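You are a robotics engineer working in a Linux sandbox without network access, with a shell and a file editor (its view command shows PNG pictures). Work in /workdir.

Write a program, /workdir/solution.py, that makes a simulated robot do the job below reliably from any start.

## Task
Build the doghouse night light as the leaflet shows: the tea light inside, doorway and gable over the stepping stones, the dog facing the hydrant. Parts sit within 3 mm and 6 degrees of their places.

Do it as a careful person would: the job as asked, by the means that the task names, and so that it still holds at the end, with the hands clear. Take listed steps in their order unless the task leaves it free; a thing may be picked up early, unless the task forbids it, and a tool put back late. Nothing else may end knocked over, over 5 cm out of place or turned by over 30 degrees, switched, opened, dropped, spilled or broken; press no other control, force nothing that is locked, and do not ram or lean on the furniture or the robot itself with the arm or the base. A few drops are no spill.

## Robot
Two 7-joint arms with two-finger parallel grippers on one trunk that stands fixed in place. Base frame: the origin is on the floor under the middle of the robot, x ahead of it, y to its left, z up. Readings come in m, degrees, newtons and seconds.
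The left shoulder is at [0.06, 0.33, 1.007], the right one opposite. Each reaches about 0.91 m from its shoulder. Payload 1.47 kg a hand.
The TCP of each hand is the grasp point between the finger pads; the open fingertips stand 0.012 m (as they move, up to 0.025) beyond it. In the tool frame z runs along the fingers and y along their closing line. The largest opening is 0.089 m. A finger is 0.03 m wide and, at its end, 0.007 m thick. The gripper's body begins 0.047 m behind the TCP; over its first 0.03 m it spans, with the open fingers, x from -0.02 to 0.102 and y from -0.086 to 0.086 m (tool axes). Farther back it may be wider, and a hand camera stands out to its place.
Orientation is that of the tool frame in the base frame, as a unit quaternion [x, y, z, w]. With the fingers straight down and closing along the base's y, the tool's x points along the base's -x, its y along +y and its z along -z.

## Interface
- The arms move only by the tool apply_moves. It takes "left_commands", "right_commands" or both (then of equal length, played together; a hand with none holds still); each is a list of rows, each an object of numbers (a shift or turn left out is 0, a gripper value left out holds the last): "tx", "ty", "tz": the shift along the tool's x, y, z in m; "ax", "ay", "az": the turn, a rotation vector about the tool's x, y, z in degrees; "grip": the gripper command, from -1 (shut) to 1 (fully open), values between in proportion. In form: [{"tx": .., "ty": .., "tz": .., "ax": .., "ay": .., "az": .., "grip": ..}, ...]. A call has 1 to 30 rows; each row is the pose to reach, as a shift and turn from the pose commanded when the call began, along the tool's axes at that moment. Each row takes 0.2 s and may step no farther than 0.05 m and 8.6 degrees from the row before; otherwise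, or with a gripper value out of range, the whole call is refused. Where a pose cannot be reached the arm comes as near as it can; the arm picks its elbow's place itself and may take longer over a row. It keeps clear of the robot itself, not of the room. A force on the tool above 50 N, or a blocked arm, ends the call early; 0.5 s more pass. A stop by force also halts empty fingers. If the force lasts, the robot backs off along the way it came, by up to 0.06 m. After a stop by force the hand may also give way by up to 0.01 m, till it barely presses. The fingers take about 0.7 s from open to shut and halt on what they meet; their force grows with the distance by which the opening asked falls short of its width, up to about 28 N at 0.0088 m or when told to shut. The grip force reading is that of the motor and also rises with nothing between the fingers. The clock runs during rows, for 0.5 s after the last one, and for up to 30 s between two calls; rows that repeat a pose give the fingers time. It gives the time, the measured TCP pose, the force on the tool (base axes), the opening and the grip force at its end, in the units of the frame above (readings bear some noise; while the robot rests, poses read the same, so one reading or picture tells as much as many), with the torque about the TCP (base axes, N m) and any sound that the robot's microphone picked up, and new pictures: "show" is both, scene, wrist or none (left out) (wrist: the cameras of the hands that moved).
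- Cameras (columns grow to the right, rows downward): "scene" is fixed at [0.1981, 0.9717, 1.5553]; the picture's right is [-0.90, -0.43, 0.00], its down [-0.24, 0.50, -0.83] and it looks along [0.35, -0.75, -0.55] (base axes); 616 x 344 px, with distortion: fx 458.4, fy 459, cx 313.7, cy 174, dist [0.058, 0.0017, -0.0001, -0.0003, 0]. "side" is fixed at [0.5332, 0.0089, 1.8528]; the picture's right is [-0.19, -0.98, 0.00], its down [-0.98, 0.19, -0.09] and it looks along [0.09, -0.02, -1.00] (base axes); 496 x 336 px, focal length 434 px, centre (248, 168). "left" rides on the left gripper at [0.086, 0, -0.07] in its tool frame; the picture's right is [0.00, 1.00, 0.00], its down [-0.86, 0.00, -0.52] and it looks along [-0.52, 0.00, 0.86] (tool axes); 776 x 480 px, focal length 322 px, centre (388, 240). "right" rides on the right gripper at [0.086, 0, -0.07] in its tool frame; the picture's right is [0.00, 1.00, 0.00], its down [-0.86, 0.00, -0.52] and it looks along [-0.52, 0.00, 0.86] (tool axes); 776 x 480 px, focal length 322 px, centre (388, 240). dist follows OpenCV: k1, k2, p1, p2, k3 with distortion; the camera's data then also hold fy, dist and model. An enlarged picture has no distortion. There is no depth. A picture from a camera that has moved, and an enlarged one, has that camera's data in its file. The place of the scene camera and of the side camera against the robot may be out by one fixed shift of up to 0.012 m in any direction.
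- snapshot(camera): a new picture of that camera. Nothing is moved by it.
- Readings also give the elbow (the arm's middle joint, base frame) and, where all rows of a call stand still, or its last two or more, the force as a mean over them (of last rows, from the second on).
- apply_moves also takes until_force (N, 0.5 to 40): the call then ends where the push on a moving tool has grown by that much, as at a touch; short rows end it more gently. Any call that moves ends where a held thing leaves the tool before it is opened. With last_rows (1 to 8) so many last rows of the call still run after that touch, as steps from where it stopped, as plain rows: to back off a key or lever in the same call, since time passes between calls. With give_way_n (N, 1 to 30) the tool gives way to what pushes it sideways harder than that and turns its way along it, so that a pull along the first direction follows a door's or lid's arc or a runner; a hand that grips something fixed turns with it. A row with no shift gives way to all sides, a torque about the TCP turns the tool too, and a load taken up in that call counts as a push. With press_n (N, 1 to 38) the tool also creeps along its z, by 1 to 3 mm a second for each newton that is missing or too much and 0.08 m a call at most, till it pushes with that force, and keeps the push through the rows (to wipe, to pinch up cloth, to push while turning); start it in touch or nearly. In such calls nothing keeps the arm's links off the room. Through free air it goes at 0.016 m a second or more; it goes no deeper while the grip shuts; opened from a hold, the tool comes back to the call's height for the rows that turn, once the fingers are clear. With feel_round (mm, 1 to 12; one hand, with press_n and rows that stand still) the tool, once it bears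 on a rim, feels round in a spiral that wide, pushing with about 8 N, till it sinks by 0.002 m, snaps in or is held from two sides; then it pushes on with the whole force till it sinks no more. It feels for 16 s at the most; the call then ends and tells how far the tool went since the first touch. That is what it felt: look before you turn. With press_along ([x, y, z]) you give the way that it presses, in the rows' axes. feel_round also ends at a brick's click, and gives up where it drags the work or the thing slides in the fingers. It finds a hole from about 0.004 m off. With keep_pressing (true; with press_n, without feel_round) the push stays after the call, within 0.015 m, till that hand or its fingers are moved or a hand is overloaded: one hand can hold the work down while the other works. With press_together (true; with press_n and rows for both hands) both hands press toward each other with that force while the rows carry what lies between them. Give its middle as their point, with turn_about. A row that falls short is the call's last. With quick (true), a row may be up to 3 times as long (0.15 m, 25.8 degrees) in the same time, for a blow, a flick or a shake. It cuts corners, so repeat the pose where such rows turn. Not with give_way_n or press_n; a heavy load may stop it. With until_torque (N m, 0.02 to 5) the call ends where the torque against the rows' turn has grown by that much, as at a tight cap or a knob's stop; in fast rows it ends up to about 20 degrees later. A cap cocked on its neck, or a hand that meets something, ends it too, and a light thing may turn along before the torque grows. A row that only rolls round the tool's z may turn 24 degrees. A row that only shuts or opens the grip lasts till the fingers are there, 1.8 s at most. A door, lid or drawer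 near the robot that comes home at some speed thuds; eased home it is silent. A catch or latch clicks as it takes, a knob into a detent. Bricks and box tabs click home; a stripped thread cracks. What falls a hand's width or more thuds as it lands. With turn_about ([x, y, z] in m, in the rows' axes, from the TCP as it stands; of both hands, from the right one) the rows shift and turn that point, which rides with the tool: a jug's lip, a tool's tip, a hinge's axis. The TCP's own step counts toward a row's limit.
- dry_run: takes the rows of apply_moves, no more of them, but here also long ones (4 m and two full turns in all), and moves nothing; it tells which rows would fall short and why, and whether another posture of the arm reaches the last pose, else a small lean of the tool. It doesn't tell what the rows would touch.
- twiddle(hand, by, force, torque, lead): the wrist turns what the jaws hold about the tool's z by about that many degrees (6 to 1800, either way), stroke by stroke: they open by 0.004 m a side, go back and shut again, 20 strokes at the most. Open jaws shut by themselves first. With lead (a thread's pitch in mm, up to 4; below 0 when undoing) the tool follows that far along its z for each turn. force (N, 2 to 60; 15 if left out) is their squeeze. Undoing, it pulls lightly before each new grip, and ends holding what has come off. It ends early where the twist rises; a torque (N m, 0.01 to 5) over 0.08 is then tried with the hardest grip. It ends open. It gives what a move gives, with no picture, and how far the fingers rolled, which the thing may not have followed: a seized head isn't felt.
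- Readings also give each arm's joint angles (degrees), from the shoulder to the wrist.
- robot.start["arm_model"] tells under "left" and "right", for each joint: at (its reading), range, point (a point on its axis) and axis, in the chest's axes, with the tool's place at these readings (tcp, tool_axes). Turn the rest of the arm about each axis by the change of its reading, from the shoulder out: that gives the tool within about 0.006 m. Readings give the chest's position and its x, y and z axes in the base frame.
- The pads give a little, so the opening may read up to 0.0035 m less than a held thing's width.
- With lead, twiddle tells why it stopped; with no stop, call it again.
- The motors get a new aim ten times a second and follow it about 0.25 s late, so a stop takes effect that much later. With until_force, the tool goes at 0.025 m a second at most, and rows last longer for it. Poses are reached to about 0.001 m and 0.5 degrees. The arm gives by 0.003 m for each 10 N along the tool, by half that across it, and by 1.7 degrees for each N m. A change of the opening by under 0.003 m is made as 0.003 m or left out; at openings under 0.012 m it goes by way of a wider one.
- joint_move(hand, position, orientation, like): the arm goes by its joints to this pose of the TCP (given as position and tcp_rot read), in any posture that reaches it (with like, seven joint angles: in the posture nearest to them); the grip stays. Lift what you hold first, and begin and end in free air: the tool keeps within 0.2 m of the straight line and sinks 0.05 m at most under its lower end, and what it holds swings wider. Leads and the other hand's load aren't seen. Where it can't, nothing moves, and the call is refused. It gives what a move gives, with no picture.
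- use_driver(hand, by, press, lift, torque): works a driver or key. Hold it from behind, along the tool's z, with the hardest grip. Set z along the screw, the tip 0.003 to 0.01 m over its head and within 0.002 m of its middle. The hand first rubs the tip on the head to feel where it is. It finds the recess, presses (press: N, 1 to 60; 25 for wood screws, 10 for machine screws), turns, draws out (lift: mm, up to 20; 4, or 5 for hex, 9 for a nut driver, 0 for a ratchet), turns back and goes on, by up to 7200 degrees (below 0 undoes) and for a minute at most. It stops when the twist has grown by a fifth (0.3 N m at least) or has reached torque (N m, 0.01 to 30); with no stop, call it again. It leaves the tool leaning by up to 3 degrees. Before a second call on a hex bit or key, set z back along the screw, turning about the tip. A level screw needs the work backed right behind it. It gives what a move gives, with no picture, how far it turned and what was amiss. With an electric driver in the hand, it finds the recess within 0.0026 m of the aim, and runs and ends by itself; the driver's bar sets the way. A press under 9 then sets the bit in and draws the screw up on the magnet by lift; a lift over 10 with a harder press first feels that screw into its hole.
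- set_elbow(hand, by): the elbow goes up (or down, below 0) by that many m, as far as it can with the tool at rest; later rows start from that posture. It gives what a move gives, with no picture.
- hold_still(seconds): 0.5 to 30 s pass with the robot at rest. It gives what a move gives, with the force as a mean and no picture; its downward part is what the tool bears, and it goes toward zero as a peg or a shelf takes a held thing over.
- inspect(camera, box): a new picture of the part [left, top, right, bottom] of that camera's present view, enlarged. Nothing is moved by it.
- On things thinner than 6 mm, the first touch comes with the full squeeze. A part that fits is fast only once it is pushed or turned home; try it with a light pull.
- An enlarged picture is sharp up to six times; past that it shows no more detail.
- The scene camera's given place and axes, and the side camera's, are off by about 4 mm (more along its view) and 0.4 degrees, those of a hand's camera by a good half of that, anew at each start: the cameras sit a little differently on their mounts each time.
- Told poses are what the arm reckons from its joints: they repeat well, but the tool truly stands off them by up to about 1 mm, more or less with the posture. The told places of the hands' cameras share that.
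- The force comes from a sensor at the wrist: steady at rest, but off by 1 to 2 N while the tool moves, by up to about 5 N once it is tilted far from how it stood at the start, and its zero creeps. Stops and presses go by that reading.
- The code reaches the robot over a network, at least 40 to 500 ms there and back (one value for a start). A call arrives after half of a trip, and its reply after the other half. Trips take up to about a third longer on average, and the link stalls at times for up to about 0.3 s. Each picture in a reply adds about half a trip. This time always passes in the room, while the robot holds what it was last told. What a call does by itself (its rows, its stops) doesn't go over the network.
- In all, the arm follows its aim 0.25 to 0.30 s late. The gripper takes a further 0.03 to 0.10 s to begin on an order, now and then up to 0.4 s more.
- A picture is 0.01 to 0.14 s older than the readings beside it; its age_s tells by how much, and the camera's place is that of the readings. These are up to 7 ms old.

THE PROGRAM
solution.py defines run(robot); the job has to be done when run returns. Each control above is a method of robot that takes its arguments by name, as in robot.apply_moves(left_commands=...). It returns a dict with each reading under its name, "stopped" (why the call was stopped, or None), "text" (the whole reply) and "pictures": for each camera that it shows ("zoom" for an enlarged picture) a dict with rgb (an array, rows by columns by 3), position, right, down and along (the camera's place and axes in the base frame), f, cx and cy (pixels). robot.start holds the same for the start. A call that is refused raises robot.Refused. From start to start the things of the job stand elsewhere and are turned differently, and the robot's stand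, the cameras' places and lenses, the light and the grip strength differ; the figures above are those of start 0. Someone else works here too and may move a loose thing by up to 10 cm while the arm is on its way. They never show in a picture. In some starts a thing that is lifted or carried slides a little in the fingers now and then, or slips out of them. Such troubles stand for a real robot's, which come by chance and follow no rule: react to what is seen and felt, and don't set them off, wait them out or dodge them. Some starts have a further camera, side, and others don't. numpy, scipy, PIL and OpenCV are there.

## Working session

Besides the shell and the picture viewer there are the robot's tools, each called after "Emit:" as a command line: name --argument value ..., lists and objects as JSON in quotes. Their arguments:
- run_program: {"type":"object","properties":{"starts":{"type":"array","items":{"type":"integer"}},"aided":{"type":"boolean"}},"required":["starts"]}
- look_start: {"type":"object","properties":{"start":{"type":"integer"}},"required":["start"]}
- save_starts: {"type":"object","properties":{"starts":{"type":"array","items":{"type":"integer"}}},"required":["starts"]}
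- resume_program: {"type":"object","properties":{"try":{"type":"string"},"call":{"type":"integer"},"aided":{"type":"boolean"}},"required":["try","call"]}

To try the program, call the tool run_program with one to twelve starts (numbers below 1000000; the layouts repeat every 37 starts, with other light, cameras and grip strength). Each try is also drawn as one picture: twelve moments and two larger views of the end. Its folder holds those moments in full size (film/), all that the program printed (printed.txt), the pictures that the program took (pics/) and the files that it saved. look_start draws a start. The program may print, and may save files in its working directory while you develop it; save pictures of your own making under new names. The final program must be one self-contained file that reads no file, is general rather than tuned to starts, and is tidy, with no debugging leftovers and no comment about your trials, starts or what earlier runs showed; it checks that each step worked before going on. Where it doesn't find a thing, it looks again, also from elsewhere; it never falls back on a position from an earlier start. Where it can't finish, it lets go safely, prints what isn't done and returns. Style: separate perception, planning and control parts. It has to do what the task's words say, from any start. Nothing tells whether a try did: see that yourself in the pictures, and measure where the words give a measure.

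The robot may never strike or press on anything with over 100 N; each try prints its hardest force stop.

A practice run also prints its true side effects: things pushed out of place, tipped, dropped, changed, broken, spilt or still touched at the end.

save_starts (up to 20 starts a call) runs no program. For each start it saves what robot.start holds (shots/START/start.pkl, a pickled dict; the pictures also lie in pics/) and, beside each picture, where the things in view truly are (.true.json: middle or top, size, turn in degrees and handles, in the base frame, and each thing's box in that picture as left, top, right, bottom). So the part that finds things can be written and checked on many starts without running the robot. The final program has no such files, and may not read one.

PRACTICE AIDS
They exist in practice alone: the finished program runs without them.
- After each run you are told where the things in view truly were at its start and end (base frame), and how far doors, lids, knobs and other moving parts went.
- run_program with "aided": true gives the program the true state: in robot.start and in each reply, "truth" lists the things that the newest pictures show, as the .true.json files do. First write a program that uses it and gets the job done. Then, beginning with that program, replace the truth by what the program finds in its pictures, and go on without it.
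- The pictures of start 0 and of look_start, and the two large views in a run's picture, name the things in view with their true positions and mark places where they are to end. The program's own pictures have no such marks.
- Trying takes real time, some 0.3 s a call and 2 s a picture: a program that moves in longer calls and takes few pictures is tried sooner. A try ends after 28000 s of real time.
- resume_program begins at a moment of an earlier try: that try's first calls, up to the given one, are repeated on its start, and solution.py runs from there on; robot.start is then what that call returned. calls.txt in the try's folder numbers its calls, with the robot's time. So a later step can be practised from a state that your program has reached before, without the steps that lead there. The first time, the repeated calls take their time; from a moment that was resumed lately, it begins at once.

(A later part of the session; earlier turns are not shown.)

```bash
cd /workdir && cat src/h_plan.py
```

```text
# ======================================================================
# Planning: grips, and the way of a part to its seat
# ======================================================================

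STAND_OFF = 45 * MM
HOVER = 10 * MM
DETOUR = 4.0
ROOM = 1.3 * MM
PADS = 15 * MM  # how far the pads' hold lies beyond the TCP
SKIM = 0.8 * MM  # by so much the fingers may come nearer to what lies below them


@dataclass(eq=False)
class Grip:
    """The tool's pose in the frame of a part, and the width between the jaws."""
    tool: np.ndarray
    width: float


class Approach:
    """One attitude of the hand at a site of a part; its grips differ in where the pads lie."""

    def __init__(self, kind, site, side, lean):
        self.part, self.site, self.width = Body(kind.shape, np.eye(4)), site, site.width * MM
        axis, ahead = side * site.axis, Y if site.axis is Z else -Z
        self.attitude = turn(axis, lean) @ pose(rotation=np.column_stack([np.cross(axis, ahead), axis, ahead]))
        self.tool = moved(self.attitude, site.patch.mean(0) * MM) @ shift(z=-PADS)

    def grips(self):
        """Tool poses and their flaws, best first. A good grip covers much of the patch, well inside the pads."""
        corners = self.site.patch @ self.attitude[:3, :3]
        sides = corners[[4, 2, 1]] - corners[0]
        counts = np.clip(np.ceil(1.5 * np.linalg.norm(sides, axis=1)), 1, 24).astype(int)
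        x, y, z = (corners[0] + (np.indices(counts).reshape(3, -1).T + 0.5) / counts @ sides).T
        steps = np.ptp(x) // 6 + 4
        bite, middle = (a.reshape(-1, 1) for a in np.meshgrid(np.r_[2.4, 3.4, 4.4, 6:45:2],
                                                               x.mean() + 3 * np.arange(-steps, steps + 1)))
        behind, inside = corners[:, 2].min() + bite - z, 14.5 - np.abs(x - middle)
        inset = np.minimum(np.minimum(behind, inside), 0.7 * (behind + inside - 1.5)) * (behind < 22)
        good = inset.max(1) > 2
        bite, middle, inset = bite[good, 0], middle[good, 0], inset[good]
        share = (inset > 0) / (inset > 0).sum(1, keepdims=True)
        spread = np.sqrt(np.abs(share @ (x * x + z * z) - (share @ x) ** 2 - (share @ z) ** 2))
        balance = self.part.shape.middle @ self.attitude[:3, 0] / MM
        flaws = (self.site.flaw + 12 / (spread + 0.5) + (7 / inset.max(1)) ** 2 + bite / 60
                 + np.abs(share @ x - middle) / 8 + np.abs(middle - balance) / 25)
        tools = np.tile(np.eye(4), (len(flaws), 1, 1))
        tools[:, :3, 3] = np.column_stack([middle, np.full(len(bite), y.mean()), corners[:, 2].min() + bite]) * MM
        order = np.argsort(flaws)
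        return self.attitude @ tools[order] @ shift(z=-fingertip(self.width)), flaws[order]

    def fits(self, tool):
        """Whether the hand can come to a grip without meeting the part elsewhere."""
        return not any(collides(Body(hand_shape(self.width + extra * MM), tool @ shift(z=-back * MM)), [self.part], 0.0)
                       for extra, back in ((1.2, 0), (8, 15), (8, 30)))


@functools.lru_cache(maxsize=None)
def approaches(kind):
    return [Approach(kind, site, side, lean) for site in kind.sites for side in (1, -1)
            for lean in range(-165, 181, 15)]


def unhindered(tools, width, obstacles):
    """A quick test of many tool poses: whether the hand's tips and corners keep off the obstacles."""
    hands = hand_shape(width), hand_shape(width + 8 * MM)
    points = np.vstack([p for hand in hands for p in (hand.corners, hand.probes[hand.probes[:, 2] > 0.008][::2])])
    obstacles = [o for o in obstacles if o.distance(tools[:1, :3, 3])[0] < 0.2]
    left = np.arange(len(tools))
    for batch in np.array_split(points[np.argsort(-points[:, 2])], 6):
        for obstacle in obstacles:
            placed = batch @ tools[left, :3, :3].transpose(0, 2, 1) + tools[left, None, :3, 3] + SKIM * Z
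            left = left[~obstacle.touches(placed, ROOM).any(1)]
    return np.isin(np.arange(len(tools)), left)


def finger_room(tool, width, depth, obstacles, margin=ROOM):
    """The opening with which the hand can come to a part, and go off with or without it; or None."""
    tool = moved(tool, SKIM * Z)
    if any(collides(Body(hand_shape(width), moved(tool, rise * Z)), obstacles, margin)
           for rise in np.arange(0, depth + HOVER, 12 * MM)):
        return None
    for opening in width + np.array((14, 8)) * MM:
        if not any(collides(Body(hand_shape(opening), tool @ shift(z=-back)), obstacles, margin + 0.04 * back)
                   for back in np.linspace(0, STAND_OFF, 4)):
            return opening
    return None


def release_room(tool, width, depth, obstacles):
    """How far above its place a part has to be let go for the fingers' sake, and their opening; or None."""
    for short in np.arange(0, min(0.7 * depth or 0.012, 0.02), 1.5 * MM):
        opening = finger_room(moved(tool, short * Z), width, depth - short, obstacles, margin=0.0)
        if opening:
            return short, opening
    return None


def postures_at(arm, tool, depth, obstacles):
    """The arm's postures at a part, standing off from it and hovering with it; None if one is out of reach."""
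    q, met = arm.chain.solve([tool])
    others, also = arm.chain.solve([tool @ shift(z=-STAND_OFF), moved(tool, (depth + HOVER + 0.01) * Z)], near=q[0])
    q = np.vstack([q, others])
    clear = links_clear(arm, q, obstacles) & arms_clear(arm, q, arm.partner.home_q[None], 0.02)
    return q if met.all() and also.all() and clear.all() else None


@dataclass
class Transfer:
    """An arm takes a part with a grip and brings it to a seat, in one of the turns in which it fits.

    manner: the arm and the approach. postures: those of the arm at both ends.
    taking: the tool's pose in the frame of the part as the jaws begin to close.
    """
    arm: object
    part: Part
    grip: Grip
    seat: Seat
    symmetry: np.ndarray
    cost: float
    manner: tuple = None
    postures: list = None
    taking: np.ndarray = None


class Planner:
    """Finds the next transfer that brings one part nearer to a seat."""

    def __init__(self, scene, arms, part, ignored=()):
        self.scene, self.arms, self.part = scene, arms, part
        self.obstacles = scene.obstacles(part, *ignored)
        self.others = scene.placed(part, *ignored)
        self.approaches = approaches(part.kind)
        self.reach = functools.lru_cache(maxsize=None)(self._reach)
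        self.open_grips = functools.lru_cache(maxsize=None)(self._open_grips)
        self.room = functools.lru_cache(maxsize=None)(self._room)

    def toward(self, goal):
        """Straight to the goal if one grip suits both ends; else by way of a rack, or of a place on the mat."""
        here = self.scene.seat_of(self.part)
        if self.is_pinned(here) or not self.is_free(goal):
            return None
        direct = self.transfer(here, goal)
        if (direct and direct.cost < 12) or not self.can_take(here):
            return direct
        racks = [(rack, onward.cost + DETOUR) for rack in self.free_racks()[:4]
                 for onward in [self.transfer(rack, goal)] if onward]
        routes = [(first.cost + rest, first) for rack, rest in racks for first in [self.transfer(here, rack)] if first]
        routes += [(direct.cost, direct)] if direct else []
        if all(cost > 45 for cost, _ in routes):
            routes += self.by_the_mat(here, [(goal, 0.0), *racks])
        return min(routes, key=lambda route: route[0], default=(0, None))[1]

    def aside(self, apart=0.09):
        """A transfer that takes the part out of the way, to where it is easy to take."""
        here = self.scene.seat_of(self.part)
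        if self.is_pinned(here) or not self.can_take(here):
            return None
        places = itertools.chain(self.free_racks(), self.resting_places(apart=apart))
        options = itertools.islice(filter(None, (self.transfer(here, place) for place in places)), 6)
        return min(options, key=lambda transfer: transfer.cost - 10 * (transfer.seat.depth > 0), default=None)

    def refuges(self, grip):
        """Yields transfers that put down a part that is already held with this grip."""
        for place in itertools.chain(self.free_racks(), self.resting_places()):
            for symmetry in self.part.kind.symmetries if place.depth else [np.eye(4)]:
                tool = place.T @ symmetry @ grip.tool
                if (postures_at(self.arms[0], tool, place.depth, self.obstacles) is not None
                        and release_room(moved(tool, -2 * MM * Z), grip.width, place.depth, self.obstacles)):
                    yield Transfer(self.arms[0], self.part, grip, place, symmetry, 0.0)
                    break

    def by_the_mat(self, here, ends):
        routes = []
        for place in self.resting_places():
            first = self.transfer(here, place)
            if first:
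                routes += [(first.cost + DETOUR + onward.cost + rest, first) for end, rest in ends
                           for onward in [self.transfer(place, end)] if onward]
            if len({route[1].seat for route in routes}) > 3:
                break
        return routes

    def free_racks(self):
        racks = [s for s in self.scene.racks if s.kind is self.part.kind and not s.engages(self.part.T)]
        return sorted(filter(self.is_free, racks), key=lambda seat: gap(seat.T, self.part.T)[0])

    def is_free(self, seat):
        """Whether nothing is in the way into a seat, but for what the leaflet puts there first."""
        steps = self.scene.seats
        footing = self.scene.built_in(steps[:steps.index(seat)]) if seat in steps else []
        others = [other for other in self.others if other not in footing]
        return not any(collides(Body(self.part.shape, moved(seat.T, rise * Z)), others, MM)
                       for rise in np.arange(0, seat.depth + HOVER, 0.01))

    def is_pinned(self, here):
        """Whether another part is over this one, or is held up by it."""
        built = [other for other in self.others if other in self.scene.built.values()]
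        if self.part.kind in POSTS and here.depth and collides(self.part, built, 1.5 * MM):
            return True
        lifted = [Body(self.part.shape, moved(here.T, rise * Z)) for rise in np.arange(0.006, 0.03, 0.006)]
        margins = [min(clearance(self.part, [o]), clearance(o, [self.part]), 0) - 1.2 * MM for o in self.others]
        return any(collides(body, [other], margin) for other, margin in zip(self.others, margins) for body in lifted)

    def can_serve(self, seat):
        """Whether the part could be put into a seat at all."""
        return self.is_free(seat) and self.can_take(seat)

    def can_take(self, here):
        costs = np.min([self.reach(arm, here, 0)[0] for arm in self.arms], 0)
        return any(self.grip_for(a, [(here, 0)]) for a in np.argsort(costs) if np.isfinite(costs[a]))

    def free_spots(self, apart=0.0):
        """Yields spots of the mat or table with room for the part, well within reach, roomiest first."""
        radius, tray = self.part.shape.radius, self.scene.tray
        spots = np.vstack([self.scene.grid((-135, 105), (-445, 375), [MAT_TOP], 15),
                           self.scene.grid((165, 210), (-445, 375), [TABLE_TOP], 15)])
        room = np.min([o.distance(spots + 0.012 * Z) for o in self.obstacles if o not in (tray, self.scene.table)], 0)
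        room = np.minimum(room, tray.shape.piece_distances(carry(inverse(tray.T), spots + 0.012 * Z))[:, 2:].min(1))
        distance = np.linalg.norm(spots - self.part.middle, axis=1)
        reach = np.min([np.linalg.norm((spots - arm.chain.shoulder)[:, :2], axis=1) for arm in self.arms], 0)
        merit = np.minimum(room - radius, 0.03) - 0.03 * distance - 0.15 * np.abs(reach - 0.54)
        merit[(room < 0.8 * radius) | (distance < apart)] = -np.inf
        for _ in range(6):
            if np.isfinite(merit.max()):
                spot = spots[merit.argmax()]
                merit[np.linalg.norm(spots - spot, axis=1) < 0.07] = -np.inf
                yield spot

    def resting_places(self, apart=0.0, as_it_is=False):
        """Yields seats on free spots, with the part tipped onto the nearest of the sides that it rests on."""
        shape, tray, R = self.part.shape, self.scene.tray, self.part.T[:3, :3]
        ups = [R[2]] if as_it_is else sorted(self.part.kind.ups, key=lambda up: -R[2] @ up - (up is Z))[:2]
        for up, spot in itertools.product(ups, list(self.free_spots(apart))):
            for yaw in (0, 90, -90, 45, -45, 135, -135, 180):
                place = posed(shape, ((turn(Z, yaw) @ align(R @ up, Z))[:3, :3] @ R)[None], spot)[0]
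                place[2, 3] = spot[2] - (shape.corners @ place[2, :3]).min()
                if not collides(Body(shape, moved(place, 2 * MM * Z)), self.obstacles, MM):
                    yield Seat(self.part.kind, tray, inverse(tray.T) @ place, 0.0)

    def transfer(self, source, target):
        """The cheapest transfer from one seat to another, or None."""
        options, symmetries = [], self.part.kind.symmetries if target.depth else [np.eye(4)]
        for arm in self.arms:
            taking, taking_q = self.reach(arm, source, 0)
            for k in range(len(symmetries) if np.isfinite(taking).any() else 0):
                leaving, leaving_q = self.reach(arm, target, k)
                cost = taking + leaving + 0.3 * (travel_cost(arm.q, taking_q) + travel_cost(taking_q, leaving_q))
                options += [(cost[a] + 3 * self.part.failures[arm, a], arm, a, k)
                            for a in np.flatnonzero(np.isfinite(cost))]
        best = None
        for cost, arm, a, k in sorted(options, key=lambda option: option[0] + self.approaches[option[2]].grips[1][0]):
            found = self.grip_for(a, [(source, 0), (target, k)], best.cost - cost - 0.3 if best else np.inf)
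            if found:
                grip, flaw = found
                postures = [postures_at(arm, self.tools_at(seat, turned, a, grip.tool), seat.depth, self.obstacles)
                            for seat, turned in ((source, 0), (target, k))]
                if all(q is not None for q in postures):
                    best = Transfer(arm, self.part, grip, target, symmetries[k], cost + flaw, (arm, a), postures,
                                    grip.tool @ self.skews[a])
        return best

    def grip_for(self, a, ends, limit=np.inf):
        """The best grip of an approach that has room at all ends (seat and symmetry), and its flaw; or None."""
        approach = self.approaches[a]
        tools, flaws = approach.grips
        left = flaws < limit
        for seat, k in ends:
            if left.any():
                left &= self.open_grips(seat, k, a)
        for _ in range(5):
            if not left.any():
                break
            i = left.argmax()
            if all(self.room(seat, k, a, i) for seat, k in ends) and approach.fits(tools[i]):
                return Grip(tools[i], approach.width), flaws[i]
            left &= np.linalg.norm(tools[:, :3, 3] - tools[i, :3, 3], axis=1) > 6.5 * MM
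        return None

    def skews(self):
        """For each approach, the least tilt across the jaws that brings the part within reach where it is.

        The part follows that tilt as the jaws close on it.
        """
        tilts = np.array([shift(z=PADS) @ turn(X, skew) @ shift(z=-PADS) for skew in (0, 7, -7, 13, -13, 19, -19)])
        tools = self.part.T @ np.array([a.tool for a in self.approaches])
        left = [np.max([arm.chain.reach_left(tools @ tilt) for arm in self.arms], 0) for tilt in tilts]
        return tilts[np.argmax(np.array(left) > 0.018, 0)]

    def tools_at(self, seat, k, a, tools):
        """The poses in the room of tools that hold the part in a seat, given its symmetry and their approach."""
        tools = seat.T @ self.part.kind.symmetries[k] @ tools
        return tools @ self.skews[a] if seat.host is self.part else tools

    def _reach(self, arm, seat, k):
        """For each approach to the part in a seat: its cost to the arm (infinite if out of reach) and its posture."""
        tools = self.tools_at(seat, k, slice(None), np.array([a.tool for a in self.approaches]))
        lean, slant = np.degrees(np.arccos(np.clip(-tools[:, 2, 2], -1, 1))), np.abs(tools[:, 2, 1])
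        skew = np.abs(self.skews[:, 2, 1]) * (seat.host is self.part)
        cost, q = np.full(len(tools), np.inf), np.zeros((len(tools), 7))
        steep = np.flatnonzero((lean < 80) & (slant < 0.8))
        if len(steep):
            q[steep], met = arm.chain.solve(tools[steep])
            cost[steep[met]] = (strain(q) + (lean / 35) ** 2 + 4 * slant + 18 * skew)[steep[met]]
        return cost, q

    def _open_grips(self, seat, k, a):
        approach = self.approaches[a]
        return unhindered(self.tools_at(seat, k, a, approach.grips[0]), approach.width, self.obstacles)

    def _room(self, seat, k, a, i):
        approach = self.approaches[a]
        return finger_room(self.tools_at(seat, k, a, approach.grips[0][i]), approach.width, seat.depth, self.obstacles)


def next_transfer(scene, arms, seat):
    """The next transfer that serves to fill a seat, or None. What has fallen on or by the plate has to go first."""
    for stray in scene.strays():
        planner = Planner(scene, arms, stray)
        transfer = ((stray.kind is seat.kind and planner.toward(seat)) or planner.aside()
                    or clearing_transfer(scene, arms, stray, Planner.aside, scene.seats))
        if transfer:
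            return transfer
    planners = [Planner(scene, arms, part) for part in scene.loose() if part.kind is seat.kind]
    options = list(filter(None, (planner.toward(seat) for planner in planners)))
    if options:
        return min(options, key=lambda transfer: transfer.cost + 100 * (transfer.seat is not seat))
    later = scene.seats[scene.seats.index(seat):]
    remedies = itertools.chain(
        (clearing_transfer(scene, arms, p.part, lambda other: other.toward(seat), later, seat) for p in planners),
        (p.aside(apart=0.03) for p in planners if p.can_serve(seat)),
        (clearing_transfer(scene, arms, p.part, lambda other: other.can_serve(seat) and other.aside(), later, seat)
         for p in planners))
    return next(filter(None, remedies), None)


def clearing_transfer(scene, arms, part, wish, steps, seat=None, levels=3):
    """A transfer of something that keeps the planner for a part from fulfilling a wish, or None.

    Loose parts may be moved and, if that is not enough, the parts of these steps, the latest first.
    """
    places = np.array([part.middle, seat.T[:3, 3] if seat else part.middle])
    loose = sorted(scene.loose(), key=lambda other: -other.distance(places).min())
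    in_way = [other for other in scene.built_in(steps) + loose
              if other is not part and other.distance(places).min() < 0.1]
    if not (levels and in_way and wish(Planner(scene, arms, part, in_way))):
        return None
    for other in list(in_way):
        if wish(Planner(scene, arms, part, [o for o in in_way if o is not other])):
            in_way.remove(other)
    transfers = itertools.chain(
        (Planner(scene, arms, other).aside() for other in in_way[::-1]),
        (clearing_transfer(scene, arms, other, Planner.aside, steps, None, levels - 1) for other in in_way[::-1]))
    return next(filter(None, transfers), None)
```

```bash
cd /workdir && cat src/i_arm.py
```

```text
# ======================================================================
# Control: one arm with its gripper and its camera
# ======================================================================

PICTURE_SIZE = np.array([776, 480])
ROW_KEYS = ("tx", "ty", "tz", "ax", "ay", "az")


class Trouble(Exception):
    """A step did not work out; the job may still go on in another way."""


class Arm:
    """told is the tool's pose as the joints tell it; T is that pose set right by the last picture."""

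    def __init__(self, robot, side):
        self.robot, self.side = robot, side
        chest = pose(robot.start["chest position"], np.array(robot.start["chest axes"]).T)
        self.chain = Chain(robot.start["arm_model"][side], chest)
        self.focal = robot.start["pictures"][side]["f"]
        outward = np.sign(self.chain.shoulder[1])
        self.home = moved(turn(Z, 20 * outward) @ shift(0.39, 0, 0.03), self.chain.shoulder) @ turn(X, 180) @ turn(Y, 15)
        self.home_q = self.chain.solve([self.home])[0][0]
        self.mount, self.cast, self.offset = np.zeros(6), 0.0, np.eye(4)
        self.partner = self.load = self.grasp = self.width = None
        self.note(robot.start)

    @property
    def T(self):
        return self.offset @ self.told

    @property
    def camera(self):
        return nudge(self.T @ CAMERA_IN_TOOL, self.mount)

    def note(self, reply):
        if f"{self.side}_position" in reply:
            self.told = pose(reply[f"{self.side}_position"],
                             Rotation.from_quat(reply[f"{self.side}_tcp_rot"]).as_matrix())
            self.q = np.radians(reply[f"{self.side}_joint angles"])
            self.opening = reply[f"{self.side}_grip_width"]
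        if self.load:
            self.load.T = self.T @ self.grasp
        return reply

    def trust(self, view):
        """Takes over the error that a fit has found in the pose of this arm's camera."""
        self.offset = view.T @ inverse(view.told)

    def command(self, rows, **options):
        """Plays rows; tells why they were stopped, if they were."""
        return self.note(self.robot.apply_moves(**{f"{self.side}_commands": rows}, **options))["stopped"]

    def follow(self, poses, **options):
        """Moves the tool through poses, one to a row, in as few calls as the limits allow."""
        poses, reached = list(poses), self.T
        while poses:
            rows, last, start = [], np.zeros(6), reached
            while poses and len(rows) < 30:
                twist = twist_between(start, poses[0])
                if rows and np.linalg.norm(twist[3:] - last[3:]) > np.radians(8.5):
                    break
                rows.append(dict(zip(ROW_KEYS, map(float, np.r_[twist[:3], np.degrees(twist[3:])]))))
                last, reached = twist, poses.pop(0)
            stopped = self.command(rows, **options)
            if stopped:
                return stopped
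            if gap(self.T, reached)[0] > 0.015:
                return "the arm fell short"
        return None

    def line(self, goal, step=4 * MM, **options):
        """Moves the tool straight to a pose, at most `step` metres a row, and lets it come to rest."""
        twist = twist_between(self.T, goal)
        distance, angle = gap(self.T, goal)
        n = int(max(distance / step, angle / 2)) + 1
        return self.follow([nudge(self.T, twist * (k + 1) / n) for k in range(n)] + [goal], **options)

    def sweep(self, postures, goal):
        """Moves the tool along a planned path, starting and ending gently."""
        self.offset = np.eye(4)
        tools = np.concatenate([[self.T], self.chain.forward(postures[:-1])[0], [goal]])
        steps = np.array([twist_between(a, b) for a, b in zip(tools, tools[1:])])
        rows = np.maximum(np.linalg.norm(steps[:, :3], axis=1) / 0.04,
                          np.linalg.norm(steps[:, 3:], axis=1) / np.radians(7.5)) + 1e-6
        passed = np.r_[0, np.cumsum(rows)]
        count = np.arange(int(passed[-1]) + 6)
        speeds = np.minimum(1, 0.15 * np.minimum(count + 1, count[::-1] + 0.7) ** 1.2)
        poses = []
        for progress in np.cumsum(speeds) / speeds.sum() * passed[-1]:
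            i = min(np.searchsorted(passed, progress, "right") - 1, len(steps) - 1)
            poses.append(nudge(tools[i], steps[i] * (progress - passed[i]) / rows[i]))
        return self.follow(poses + [goal, goal])

    def unfold(self):
        """Goes home by its joints, which puts the elbow up; tells whether it could."""
        self.offset = np.eye(4)
        try:
            self.note(self.robot.joint_move(
                hand=self.side, position=self.home[:3, 3].tolist(), like=np.degrees(self.home_q).tolist(),
                orientation=Rotation.from_matrix(self.home[:3, :3]).as_quat().tolist()))
        except self.robot.Refused:
            return False
        return True

    def raise_elbow(self):
        """Puts the elbow back up where it has sagged; the tool stays at rest."""
        usual, met = self.chain.solve([self.told])
        wanted, present = self.chain.forward(np.array([usual[0], self.q]))[1][:, 3, 2]
        if met[0] and wanted - present > 0.03:
            with contextlib.suppress(self.robot.Refused):
                self.note(self.robot.set_elbow(hand=self.side, by=float(wanted - present + 0.01)))

    @property
    def is_home(self):
        return gap(self.T, self.home)[0] < 0.02

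    @property
    def is_twisted(self):
        """Whether the shoulder or the wrist has turned over."""
        q = np.degrees(self.q)
        return abs(q[2]) > 90 or abs(q[4]) > 140 or q[5] < 0

    def open_to(self, opening):
        self.command([{"grip": float(np.clip(2 * opening / 0.0888 - 1, -1, 1))}])

    def holds(self, width):
        """Whether the shut jaws stand as they do on a thing of this width."""
        return max(width - 4.5 * MM, 0.5 * width) < self.opening < width + 3 * MM

    def close_up(self, points, screens=()):
        """An enlarged view that holds these points."""
        local = carry(inverse(self.camera), np.asarray(points))
        pixels = PICTURE_SIZE / 2 + self.focal * local[:, :2] / np.maximum(local[:, 2:], 0.02)
        pixels = np.clip(pixels, 0, PICTURE_SIZE)
        half = PICTURE_SIZE / 2 * np.clip(np.max((np.ptp(pixels, axis=0) + 8) / PICTURE_SIZE), 1 / 6, 1)
        middle = np.clip((pixels.min(0) + pixels.max(0)) / 2, half, PICTURE_SIZE - half)
        box = [int(v) for v in np.r_[middle - half, middle + half]]
        picture = self.note(self.robot.inspect(camera=self.side, box=box))["pictures"]["zoom"]
        axes = np.column_stack([picture[key] for key in ("right", "down", "along")])
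        told = pose(picture["position"], Rotation.from_matrix(axes).as_matrix())
        fingers = Body(hand_shape(self.opening, as_screen=True), self.told)
        return View(picture, nudge(told, self.mount), self.side, [fingers, *screens], self.cast)


# ======================================================================
# Control: the two arms in the room
# ======================================================================

class Crew:
    """Moves the arms through free air, clear of the things on the table and of each other."""

    def __init__(self, robot):
        self.arms = left, right = Arm(robot, "left"), Arm(robot, "right")
        left.partner, right.partner = right, left
        self.scene = None
        table = Shape([(box((330, 1300), 900, (700, 850)), "table"), (box((780, 1300), 500, (700, 1020)), "white")],
                      spacing=50.0)
        self.unseen = [Body(table, np.eye(4))]

    @property
    def obstacles(self):
        return self.scene.obstacles() if self.scene else self.unseen

    def unfold(self):
        for arm in sorted(self.arms, key=lambda arm: abs(arm.T[1, 3])):
            if not arm.unfold():
                self.park(arm)

    def straighten(self, arm):
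        """Gets an arm into its usual kind of posture."""
        arm.raise_elbow()
        if arm.is_twisted:
            back = unit((arm.chain.shoulder - arm.T[:3, 3]) * (1, 1, 0))
            arm.line(moved(arm.T, max(arm.home[2, 3] - arm.T[2, 3], 0) * (Z + 0.3 * back)), step=0.02)
            if arm.T[2, 3] > arm.home[2, 3] - 0.05:
                arm.unfold()

    def travel(self, arm, goal, q, may_ask=True):
        """Brings a tool to a pose, if need be after sending the other arm home. Tells whether a way was found."""
        self.straighten(arm)
        path = plan_path(arm, goal, q, self.obstacles)
        if path is None and not hand_clear(arm, arm.T, self.obstacles, 0.01):
            arm.line(moved(arm.T, 0.04 * Z), until_force=8)
            path = plan_path(arm, goal, q, self.obstacles)
        if path is None and may_ask and self.make_way(arm):
            path = plan_path(arm, goal, q, self.obstacles)
        stopped = path is not None and arm.sweep(path, goal)
        if stopped:
            arm.line(moved(arm.T, 0.03 * Z), until_force=10)
            raise Trouble(f"the {arm.side} arm was stopped on its way: {stopped}")
        return path is not None

    def park(self, arm):
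        return not arm.is_home and self.travel(arm, arm.home, arm.home_q, may_ask=False)

    def make_way(self, arm):
        """Sends the other arm home; where this one shuts it in, this one goes home first. Tells whether it went."""
        other = arm.partner
        return not (other.load or other.is_home) and (self.park(other) or (self.park(arm) and self.park(other)))

    def make_room(self, arm, postures):
        if not arms_clear(arm, postures, arm.partner.q[None], 0.035).all():
            self.make_way(arm)

    def bring(self, arm, goal, q, postures):
        """Brings a tool to a pose, with room made for the postures that follow."""
        self.make_room(arm, postures)
        if not (arms_clear(arm, postures, arm.partner.q[None], 0.01).all() and self.travel(arm, goal, q)):
            raise Trouble(f"the {arm.side} arm finds no way")

    def spread(self, arm, opening):
        """Sets the opening of an empty hand, after backing off till there is room for that."""
        if abs(arm.opening - opening) > 2 * MM:
            for back in (0.0, 0.02, 0.04, 0.06):
                if not collides(Body(hand_shape(opening), arm.T @ shift(z=-back)), self.obstacles, 3 * MM):
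                    break
            if back:
                arm.line(arm.T @ shift(z=-back), step=0.01)
            arm.open_to(opening)

    def aim(self, outlook, arms, busy=None, through=()):
        """Brings the camera of one of the arms to a good place and gives that arm, or None.

        busy: postures that the other arm is about to take; it then stays where it is.
        """
        occluders = [body for body in self.obstacles if body not in through]
        if busy is not None:
            worker = arms[0].partner
            occluders.append(Body(hand_shape(worker.opening), worker.T))
        options, tries = outlook.viewpoints(arms, occluders), 0
        if busy is not None and options:
            clear = arms_clear(arms[0], np.array([q for _, _, q in options]), np.vstack([busy, worker.q]), 0.035)
            options = list(itertools.compress(options, clear))
        for arm, tool, q in options[:600]:
            if q is arm.q:
                return arm
            if links_clear(arm, q[None], self.obstacles)[0] and hand_clear(arm, tool, self.obstacles, 0.02, SAFE_HEIGHT):
                if self.travel(arm, tool, q, may_ask=busy is None):
                    return arm
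                tries += 1
                if tries > 8:
                    break
        return None

    def pictures(self, points, distance, elevations, arms=None, window=None, through=(), earlier=()):
        """Views of points, one from each of several sets of elevations, each from a new side."""
        views = []
        for steepness in elevations:
            outlook = Outlook(points, distance, steepness, [*earlier, *(view.eye for view in views)])
            arm = self.aim(outlook, arms or self.arms, through=through)
            if arm:
                views.append(arm.close_up(points if window is None else window))
        return views
```

```bash
cd /workdir && cat src/j_build.py
```

```text
# ======================================================================
# Control: looking for the parts
# ======================================================================

STEEP, ANY, OBLIQUE = (74, 86), (50, 62, 74, 86), (30, 42, 54)

# Stretches of the table (mm on the tray), the arm that looks at each, and from how many sides.
SURVEY = [(((-200, 220), (100, 490)), 0, 3), (((-200, 160), (-160, 140)), 0, 2),
          (((-200, 220), (-380, -40)), 1, 4), (((-200, 220), (-560, -260)), 1, 3)]
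TABLE = (-205, 265), (-580, 520)
SEARCH_HEIGHTS = (-20, -5, 12)
SEARCH_ORDER = [ROOF, TEA_LIGHT, TREE, HYDRANT, DOG, BONE, DOORWAY, WALL, FENCE, HOUSE_POST, FENCE_POST]


def around(centre, across, up=0.0):
    """The corners of a box round a point."""
    return centre + box(across, across, up)


class Scout:
    """Moves the cameras about until the places of all parts are known."""

    def __init__(self, crew):
        self.crew = crew
        self.last_eyes = collections.defaultdict(list)

    @property
    def scene(self):
        return self.crew.scene

    def begin(self):
        self.crew.scene = Scene(self.find_plate())
        views = self.survey()
        errors = self.scene.calibrate(views)
        for arm in self.crew.arms:
            arm.mount, arm.cast = errors.get(arm.side, (arm.mount, arm.cast))
        self.scene.search_all(views, self.scene.grid(*TABLE, SEARCH_HEIGHTS, 5), self.missing())
        self.scene.clutter = find_clutter(self.scene.evidence(views), self.scene.tray)

    def find_plate(self):
        for y in (0.0, 0.15, -0.15):
            points = np.array([(x, y + dy, PLATE_HEIGHT) for x in np.linspace(0.46, 0.74, 5)
                               for dy in np.linspace(-0.23, 0.25, 5)])
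            for arm in self.crew.arms:
                plates = map(fit_plate, self.crew.pictures(points, 0.45, [(60, 75)], [arm]))
                plate = next(filter(None, plates), None)
                if plate:
                    return plate
        raise Trouble("the base plate is not in sight")

    def fresh_pictures(self, topic, *wishes, **options):
        """Views from other sides than the last time that this topic was looked at."""
        views = self.crew.pictures(*wishes, earlier=self.last_eyes[topic], **options)
        self.last_eyes[topic] = [view.eye for view in views[1:]]
        return views

    def survey(self):
        views = []
        for stretch, index, count in SURVEY:
            points = self.scene.grid(*stretch, [RACK_TOP], 60)
            views += self.fresh_pictures(stretch, points, 0.4, [STEEP] + [ANY] * (count - 1), [self.crew.arms[index]])
        return views

    def missing(self):
        return sorted((p for p in self.scene.parts if p.T is None), key=lambda p: SEARCH_ORDER.index(p.kind))

    def update(self):
        """Looks for parts that have gone missing, or that are needed now, and studies those only glimpsed."""
        def wanted():
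            needed = {seat.kind for seat in self.scene.open_seats[:1]} - {part.kind for part in self.scene.loose()}
            return [part for part in self.missing() if not part.sought or part.kind in needed]

        for _ in range(2):
            for part in wanted():
                if part.T is None and part.last_seen is not None:
                    self.search_near(part)
            if wanted():
                self.search_table()
            for part in self.missing():
                part.sought = True
            for part in self.scene.loose():
                if not part.studied:
                    self.study(part)
            if all(part.sought for part in self.missing()):
                return

    def search_near(self, part):
        x, y, _ = carry(inverse(self.scene.tray.T), carry(part.last_seen, part.shape.middle)) / MM
        stretch = [np.clip((c - 135, c + 135), *limits) for c, limits in zip((x, y), TABLE)]
        views = self.fresh_pictures(part, self.scene.grid(*stretch, [RACK_TOP], 45), 0.3, [STEEP, ANY, ANY])
        self.scene.anchor(views)
        self.scene.search_all(views, self.scene.grid(*stretch, SEARCH_HEIGHTS, 4), self.missing())

    def search_table(self):
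        views = self.survey()
        self.scene.anchor(views)
        self.scene.review(views, self.scene.loose())
        self.scene.search_all(views, self.scene.grid(*TABLE, (*SEARCH_HEIGHTS, 40, 80), 5), self.missing())

    def study(self, part):
        points = carry(part.T, part.shape.skin_point[::1 + len(part.shape.skin_point) // 40])
        points = np.vstack([points, part.middle + 0.03 * Z])
        window = around(part.middle, part.shape.radius + 0.025, part.shape.radius)
        views = self.fresh_pictures(part, points, 0.22, [(62, 74, 86), OBLIQUE], window=window, through=[part])
        self.scene.study(views, part)

    def audit(self):
        """Looks over the plate: at all that is built on it, and for what may have fallen there."""
        scene = self.scene
        points = scene.grid((-80, 45), (-125, 45), [0, 50], 30, scene.plate)
        window = scene.grid((-110, 80), (-160, 85), [-20, 120], 120, scene.plate)
        views = self.fresh_pictures("plate", points, 0.3, [STEEP, OBLIQUE, OBLIQUE], window=window,
                                    through=list(scene.built.values()))
        scene.audit(views)
        scene.search_all(views, scene.grid((-110, 80), (-160, 85), (*SEARCH_HEIGHTS, 40), 4), self.missing())


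# ======================================================================
# Control: building
# ======================================================================

TOUCH = 5.0
PATIENCE = 24
SIDESTEPS = np.array([(0, 0), (0, 0), (0.3, 0.6), (-0.3, -0.6), (-1, 1), (1, -1)]) * MM


class Builder:
    def __init__(self, robot):
        self.crew = Crew(robot)
        self.scout = Scout(self.crew)
        self.patience, self.in_doubt = PATIENCE, False

    @property
    def scene(self):
        return self.crew.scene

    def build(self):
        """Works on the first open seat till none is left, or till many attempts have brought no progress."""
        self.crew.unfold()
        self.scout.begin()
        most = 0
        while self.patience > 0 and (self.scene.open_seats or self.in_doubt):
            self.patience -= 1
            try:
                self.look()
                if self.scene.open_seats:
                    self.work_on(self.scene.open_seats[0])
            except Trouble as trouble:
                print(f"Setback: {trouble}")
                self.in_doubt = True
                with contextlib.suppress(Trouble):
                    self.recover()
            if len(self.scene.built) > most:
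                most, self.patience = len(self.scene.built), PATIENCE

    def look(self):
        self.scout.update()
        if self.in_doubt:
            self.scout.audit()
            self.scout.update()
            self.in_doubt = False

    def work_on(self, seat):
        """Makes one transfer toward filling a seat. The work is looked over before the roof shuts it, and when done."""
        transfer = next_transfer(self.scene, self.crew.arms, seat)
        if transfer is None:
            self.patience -= 4
            for part in self.scene.loose():
                part.studied &= part.kind is not seat.kind
            raise Trouble(f"no {seat.kind.name} can be brought to its place")
        try:
            self.take(transfer)
            self.put(transfer)
        except Trouble:
            transfer.part.failures[transfer.manner] += transfer.part.T is not None
            raise
        left = self.scene.open_seats
        self.in_doubt = not left or (left[0].kind is ROOF and seat.kind is not ROOF)

    def take(self, transfer):
        arm, part, grip, scene = transfer.arm, transfer.part, transfer.grip, self.scene
        depth, (postures, onward) = scene.seat_of(part).depth, transfer.postures
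        opening = finger_room(part.T @ transfer.taking, grip.width, depth, scene.obstacles(part))
        self.crew.make_room(arm, joint_line(arm, postures[2], onward[2]))
        self.crew.spread(arm, opening)
        self.crew.bring(arm, part.T @ transfer.taking @ shift(z=-STAND_OFF), postures[1], postures)

        view = arm.close_up(around(part.middle, part.shape.radius + 0.03, 0.02))
        if not scene.confirm(view, part):
            raise Trouble("something is not where it was")
        arm.trust(view)

        tool = part.T @ transfer.taking
        stopped = arm.line(tool @ shift(z=-0.8 * STAND_OFF), until_force=6) or arm.line(tool, until_force=6)
        if stopped and gap(arm.T, tool)[0] < 1.5 * MM:
            stopped = None
        scene.unbuild(part)
        if not stopped:
            arm.open_to(0.0)
        if stopped or not arm.holds(grip.width):
            arm.open_to(opening)
            arm.line(arm.T @ shift(z=-STAND_OFF), step=0.01)
            raise Trouble(stopped or "the jaws did not close on it")
        scene.held, arm.load, arm.grasp, arm.width = part, part, inverse(grip.tool), grip.width
        stopped = arm.line(moved(arm.T, (depth + 2 * HOVER) * Z), until_force=15)
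        if stopped or not arm.holds(grip.width):
            raise Trouble(stopped or "it slipped out of the jaws")

    def put(self, transfer):
        arm, seat, scene = transfer.arm, transfer.seat, self.scene

        def tool(height, sidestep=(0, 0)):
            target = scene.true_pose(seat) @ shift(*sidestep)
            return moved(target, height * Z) @ transfer.symmetry @ inverse(arm.grasp)

        postures = postures_at(arm, tool(0), seat.depth, scene.obstacles())
        if postures is None:
            raise Trouble("the place is out of reach with this hold")
        self.crew.bring(arm, tool(seat.depth + 2 * HOVER), postures[2], postures)
        eyes = []
        for attempt, sidestep in enumerate(SIDESTEPS):
            observer = self.post_observer(arm, seat, postures, eyes)
            for _ in range(3):
                self.sight(arm, observer, seat)
                level = moved(tool(0), (arm.T[2, 3] - tool(0)[2, 3]) * Z)
                distance, angle = gap(arm.T, level)
                if distance < 2.5 * MM and angle < 2.5:
                    break
                if not hand_clear(arm, tool(seat.depth + 1.5 * HOVER), scene.obstacles(), MM):
                    raise Trouble("no room for the hand with this hold")
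                self.guarded(arm, tool(seat.depth + 1.5 * HOVER))
            room = release_room(tool(0), arm.width, seat.depth, scene.obstacles())
            if room is None:
                raise Trouble("no room for the fingers with this hold")
            short, opening = room
            depth = max(seat.depth - short, 0)
            self.guarded(arm, tool(short + depth + 4 * MM, sidestep))
            height = self.lower(arm, depth, lambda height: tool(short + height, sidestep), TOUCH + attempt)
            if height < (2 if depth else 4) * MM:
                return self.release(arm, observer, seat, opening)
            self.guarded(arm, moved(arm.T, (depth + 1.5 * HOVER - height) * Z), 20)
        raise Trouble("it does not go in")

    def lower(self, arm, depth, tool_at, force):
        """Lowers the held part till it bears; once it is in, it is pushed more firmly. Gives its height over the seat."""
        heights = np.r_[depth + np.arange(3, -4, -1) * MM, np.arange(depth - 5 * MM, -3.5 * MM, -2 * MM)]
        for push in (force, force + 6):
            arm.follow([tool_at(height) for height in heights], until_force=push)
            if not arm.holds(arm.width):
                raise Trouble("it slipped out of the jaws")
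            height = arm.T[2, 3] - tool_at(0)[2, 3]
            if not 2 * MM < height < depth - 2.5 * MM:
                break
            heights = np.arange(height, -4 * MM, -1.5 * MM)
        return height

    def guarded(self, arm, goal, force=8):
        stopped = arm.line(goal, until_force=force)
        if stopped:
            raise Trouble(stopped)

    def post_observer(self, arm, seat, postures, eyes):
        """Has the other arm watch the held part and its seat, if it can."""
        part, mouth = arm.load, seat.T[:3, 3] + seat.depth * Z
        low = part.shape.skin_point[np.argsort(part.shape.skin_point @ part.T[2, :3])]
        low = carry(part.T, low[:int(0.6 * len(low)):1 + len(low) // 40])
        points = np.vstack([low, around(mouth + 2 * MM * Z, 0.4 * part.shape.radius)[::2]])
        for distance in (0.24, 0.36):
            outlook = Outlook(points, distance, (25, 35, 45, 55), [arm.camera[:3, 3], *eyes], arm.T[:3, 1])
            observer = self.crew.aim(outlook, [arm.partner], postures)
            if observer:
                eyes.append(observer.camera[:3, 3])
                return observer
        return None

    def watch(self, arm, observer, part, seat):
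        """Views of a part at a seat by the arm's own camera and by the observer's."""
        window = np.vstack([carry(part.T, part.shape.corners), around(seat.T[:3, 3], 0.05)])
        views = [arm.close_up(window)]
        if observer:
            hand = [Body(hand_shape(arm.opening, as_screen), arm.T) for as_screen in (True, False)]
            views.append(observer.close_up(window, hand))
        return views

    def sight(self, arm, observer, seat):
        """Measures how the part sits in the hand, and how the hand stands to the seat."""
        views = self.watch(arm, observer, arm.load, seat)
        if not arm.holds(arm.width):
            raise Trouble("it slipped out of the jaws")
        cameras = self.scene.anchor(views)
        if observer and seat in self.scene.seats and self.scene.follow_plate(views):
            cameras = self.scene.anchor(views)
        arm.trust(views[0])
        arm.load.T = arm.T @ arm.grasp
        if not self.scene.locate_held(views, cameras, arm.T, seat):
            raise Trouble("it does not show in the hand")
        arm.trust(views[0])
        arm.grasp = inverse(arm.T) @ arm.load.T

    def release(self, arm, observer, seat, opening):
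        part = self.let_go(arm, opening)
        if seat.depth:
            if self.scene.check_seated(self.watch(arm, observer, part, seat), part, seat):
                if seat in self.scene.seats:
                    self.scene.built[seat] = part
            else:
                raise Trouble("it does not sit right")

    def let_go(self, arm, opening):
        part = arm.load
        self.scene.held = arm.load = None
        part.studied = part.dropped = False
        arm.open_to(max(opening, 13 * MM))
        arm.line(arm.T @ shift(z=-STAND_OFF), step=5 * MM, until_force=10)
        return part

    def recover(self):
        """Gets the hands empty and off whatever they have met."""
        for arm in self.crew.arms:
            if arm.load and not arm.holds(arm.width):
                arm.load.dropped = True
                self.scene.forget(arm.load)
                self.scene.held = arm.load = None
            if arm.load:
                self.set_down(arm)

    def set_down(self, arm):
        """Puts what an arm holds into a rack or on the mat."""
        planner = Planner(self.scene, [arm], arm.load)
        for transfer in itertools.islice(planner.refuges(Grip(inverse(arm.grasp), arm.width)), 2):
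            try:
                return self.put(transfer)
            except Trouble:
                if not arm.load or not arm.holds(arm.width):
                    return self.recover()
        for place in planner.resting_places(as_it_is=True):
            tool = moved(place.T, 0.035 * Z) @ inverse(arm.grasp)
            q, met = arm.chain.solve([tool])
            if met[0] and self.crew.travel(arm, tool, q[0]):
                break
        arm.line(moved(arm.T, (PLATE_HEIGHT - 0.05 - arm.load.bottom) * Z), step=3 * MM, until_force=3)
        self.let_go(arm, arm.width + 10 * MM)

    def finish(self):
        """Lets go of what is still held, and takes the hands away."""
        with contextlib.suppress(Trouble):
            self.recover()
        for arm in 2 * self.crew.arms:
            with contextlib.suppress(Trouble):
                self.crew.park(arm)


def run(robot):
    builder = Builder(robot)
    try:
        builder.build()
    except (Trouble, robot.Refused) as trouble:
        print(f"Stopped: {trouble}")
    builder.finish()
    undone = [seat.kind.name for seat in builder.scene.open_seats] if builder.scene else ["everything"]
    print("Not in place: " + ", ".join(undone) if undone else "The doghouse is built.")
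```

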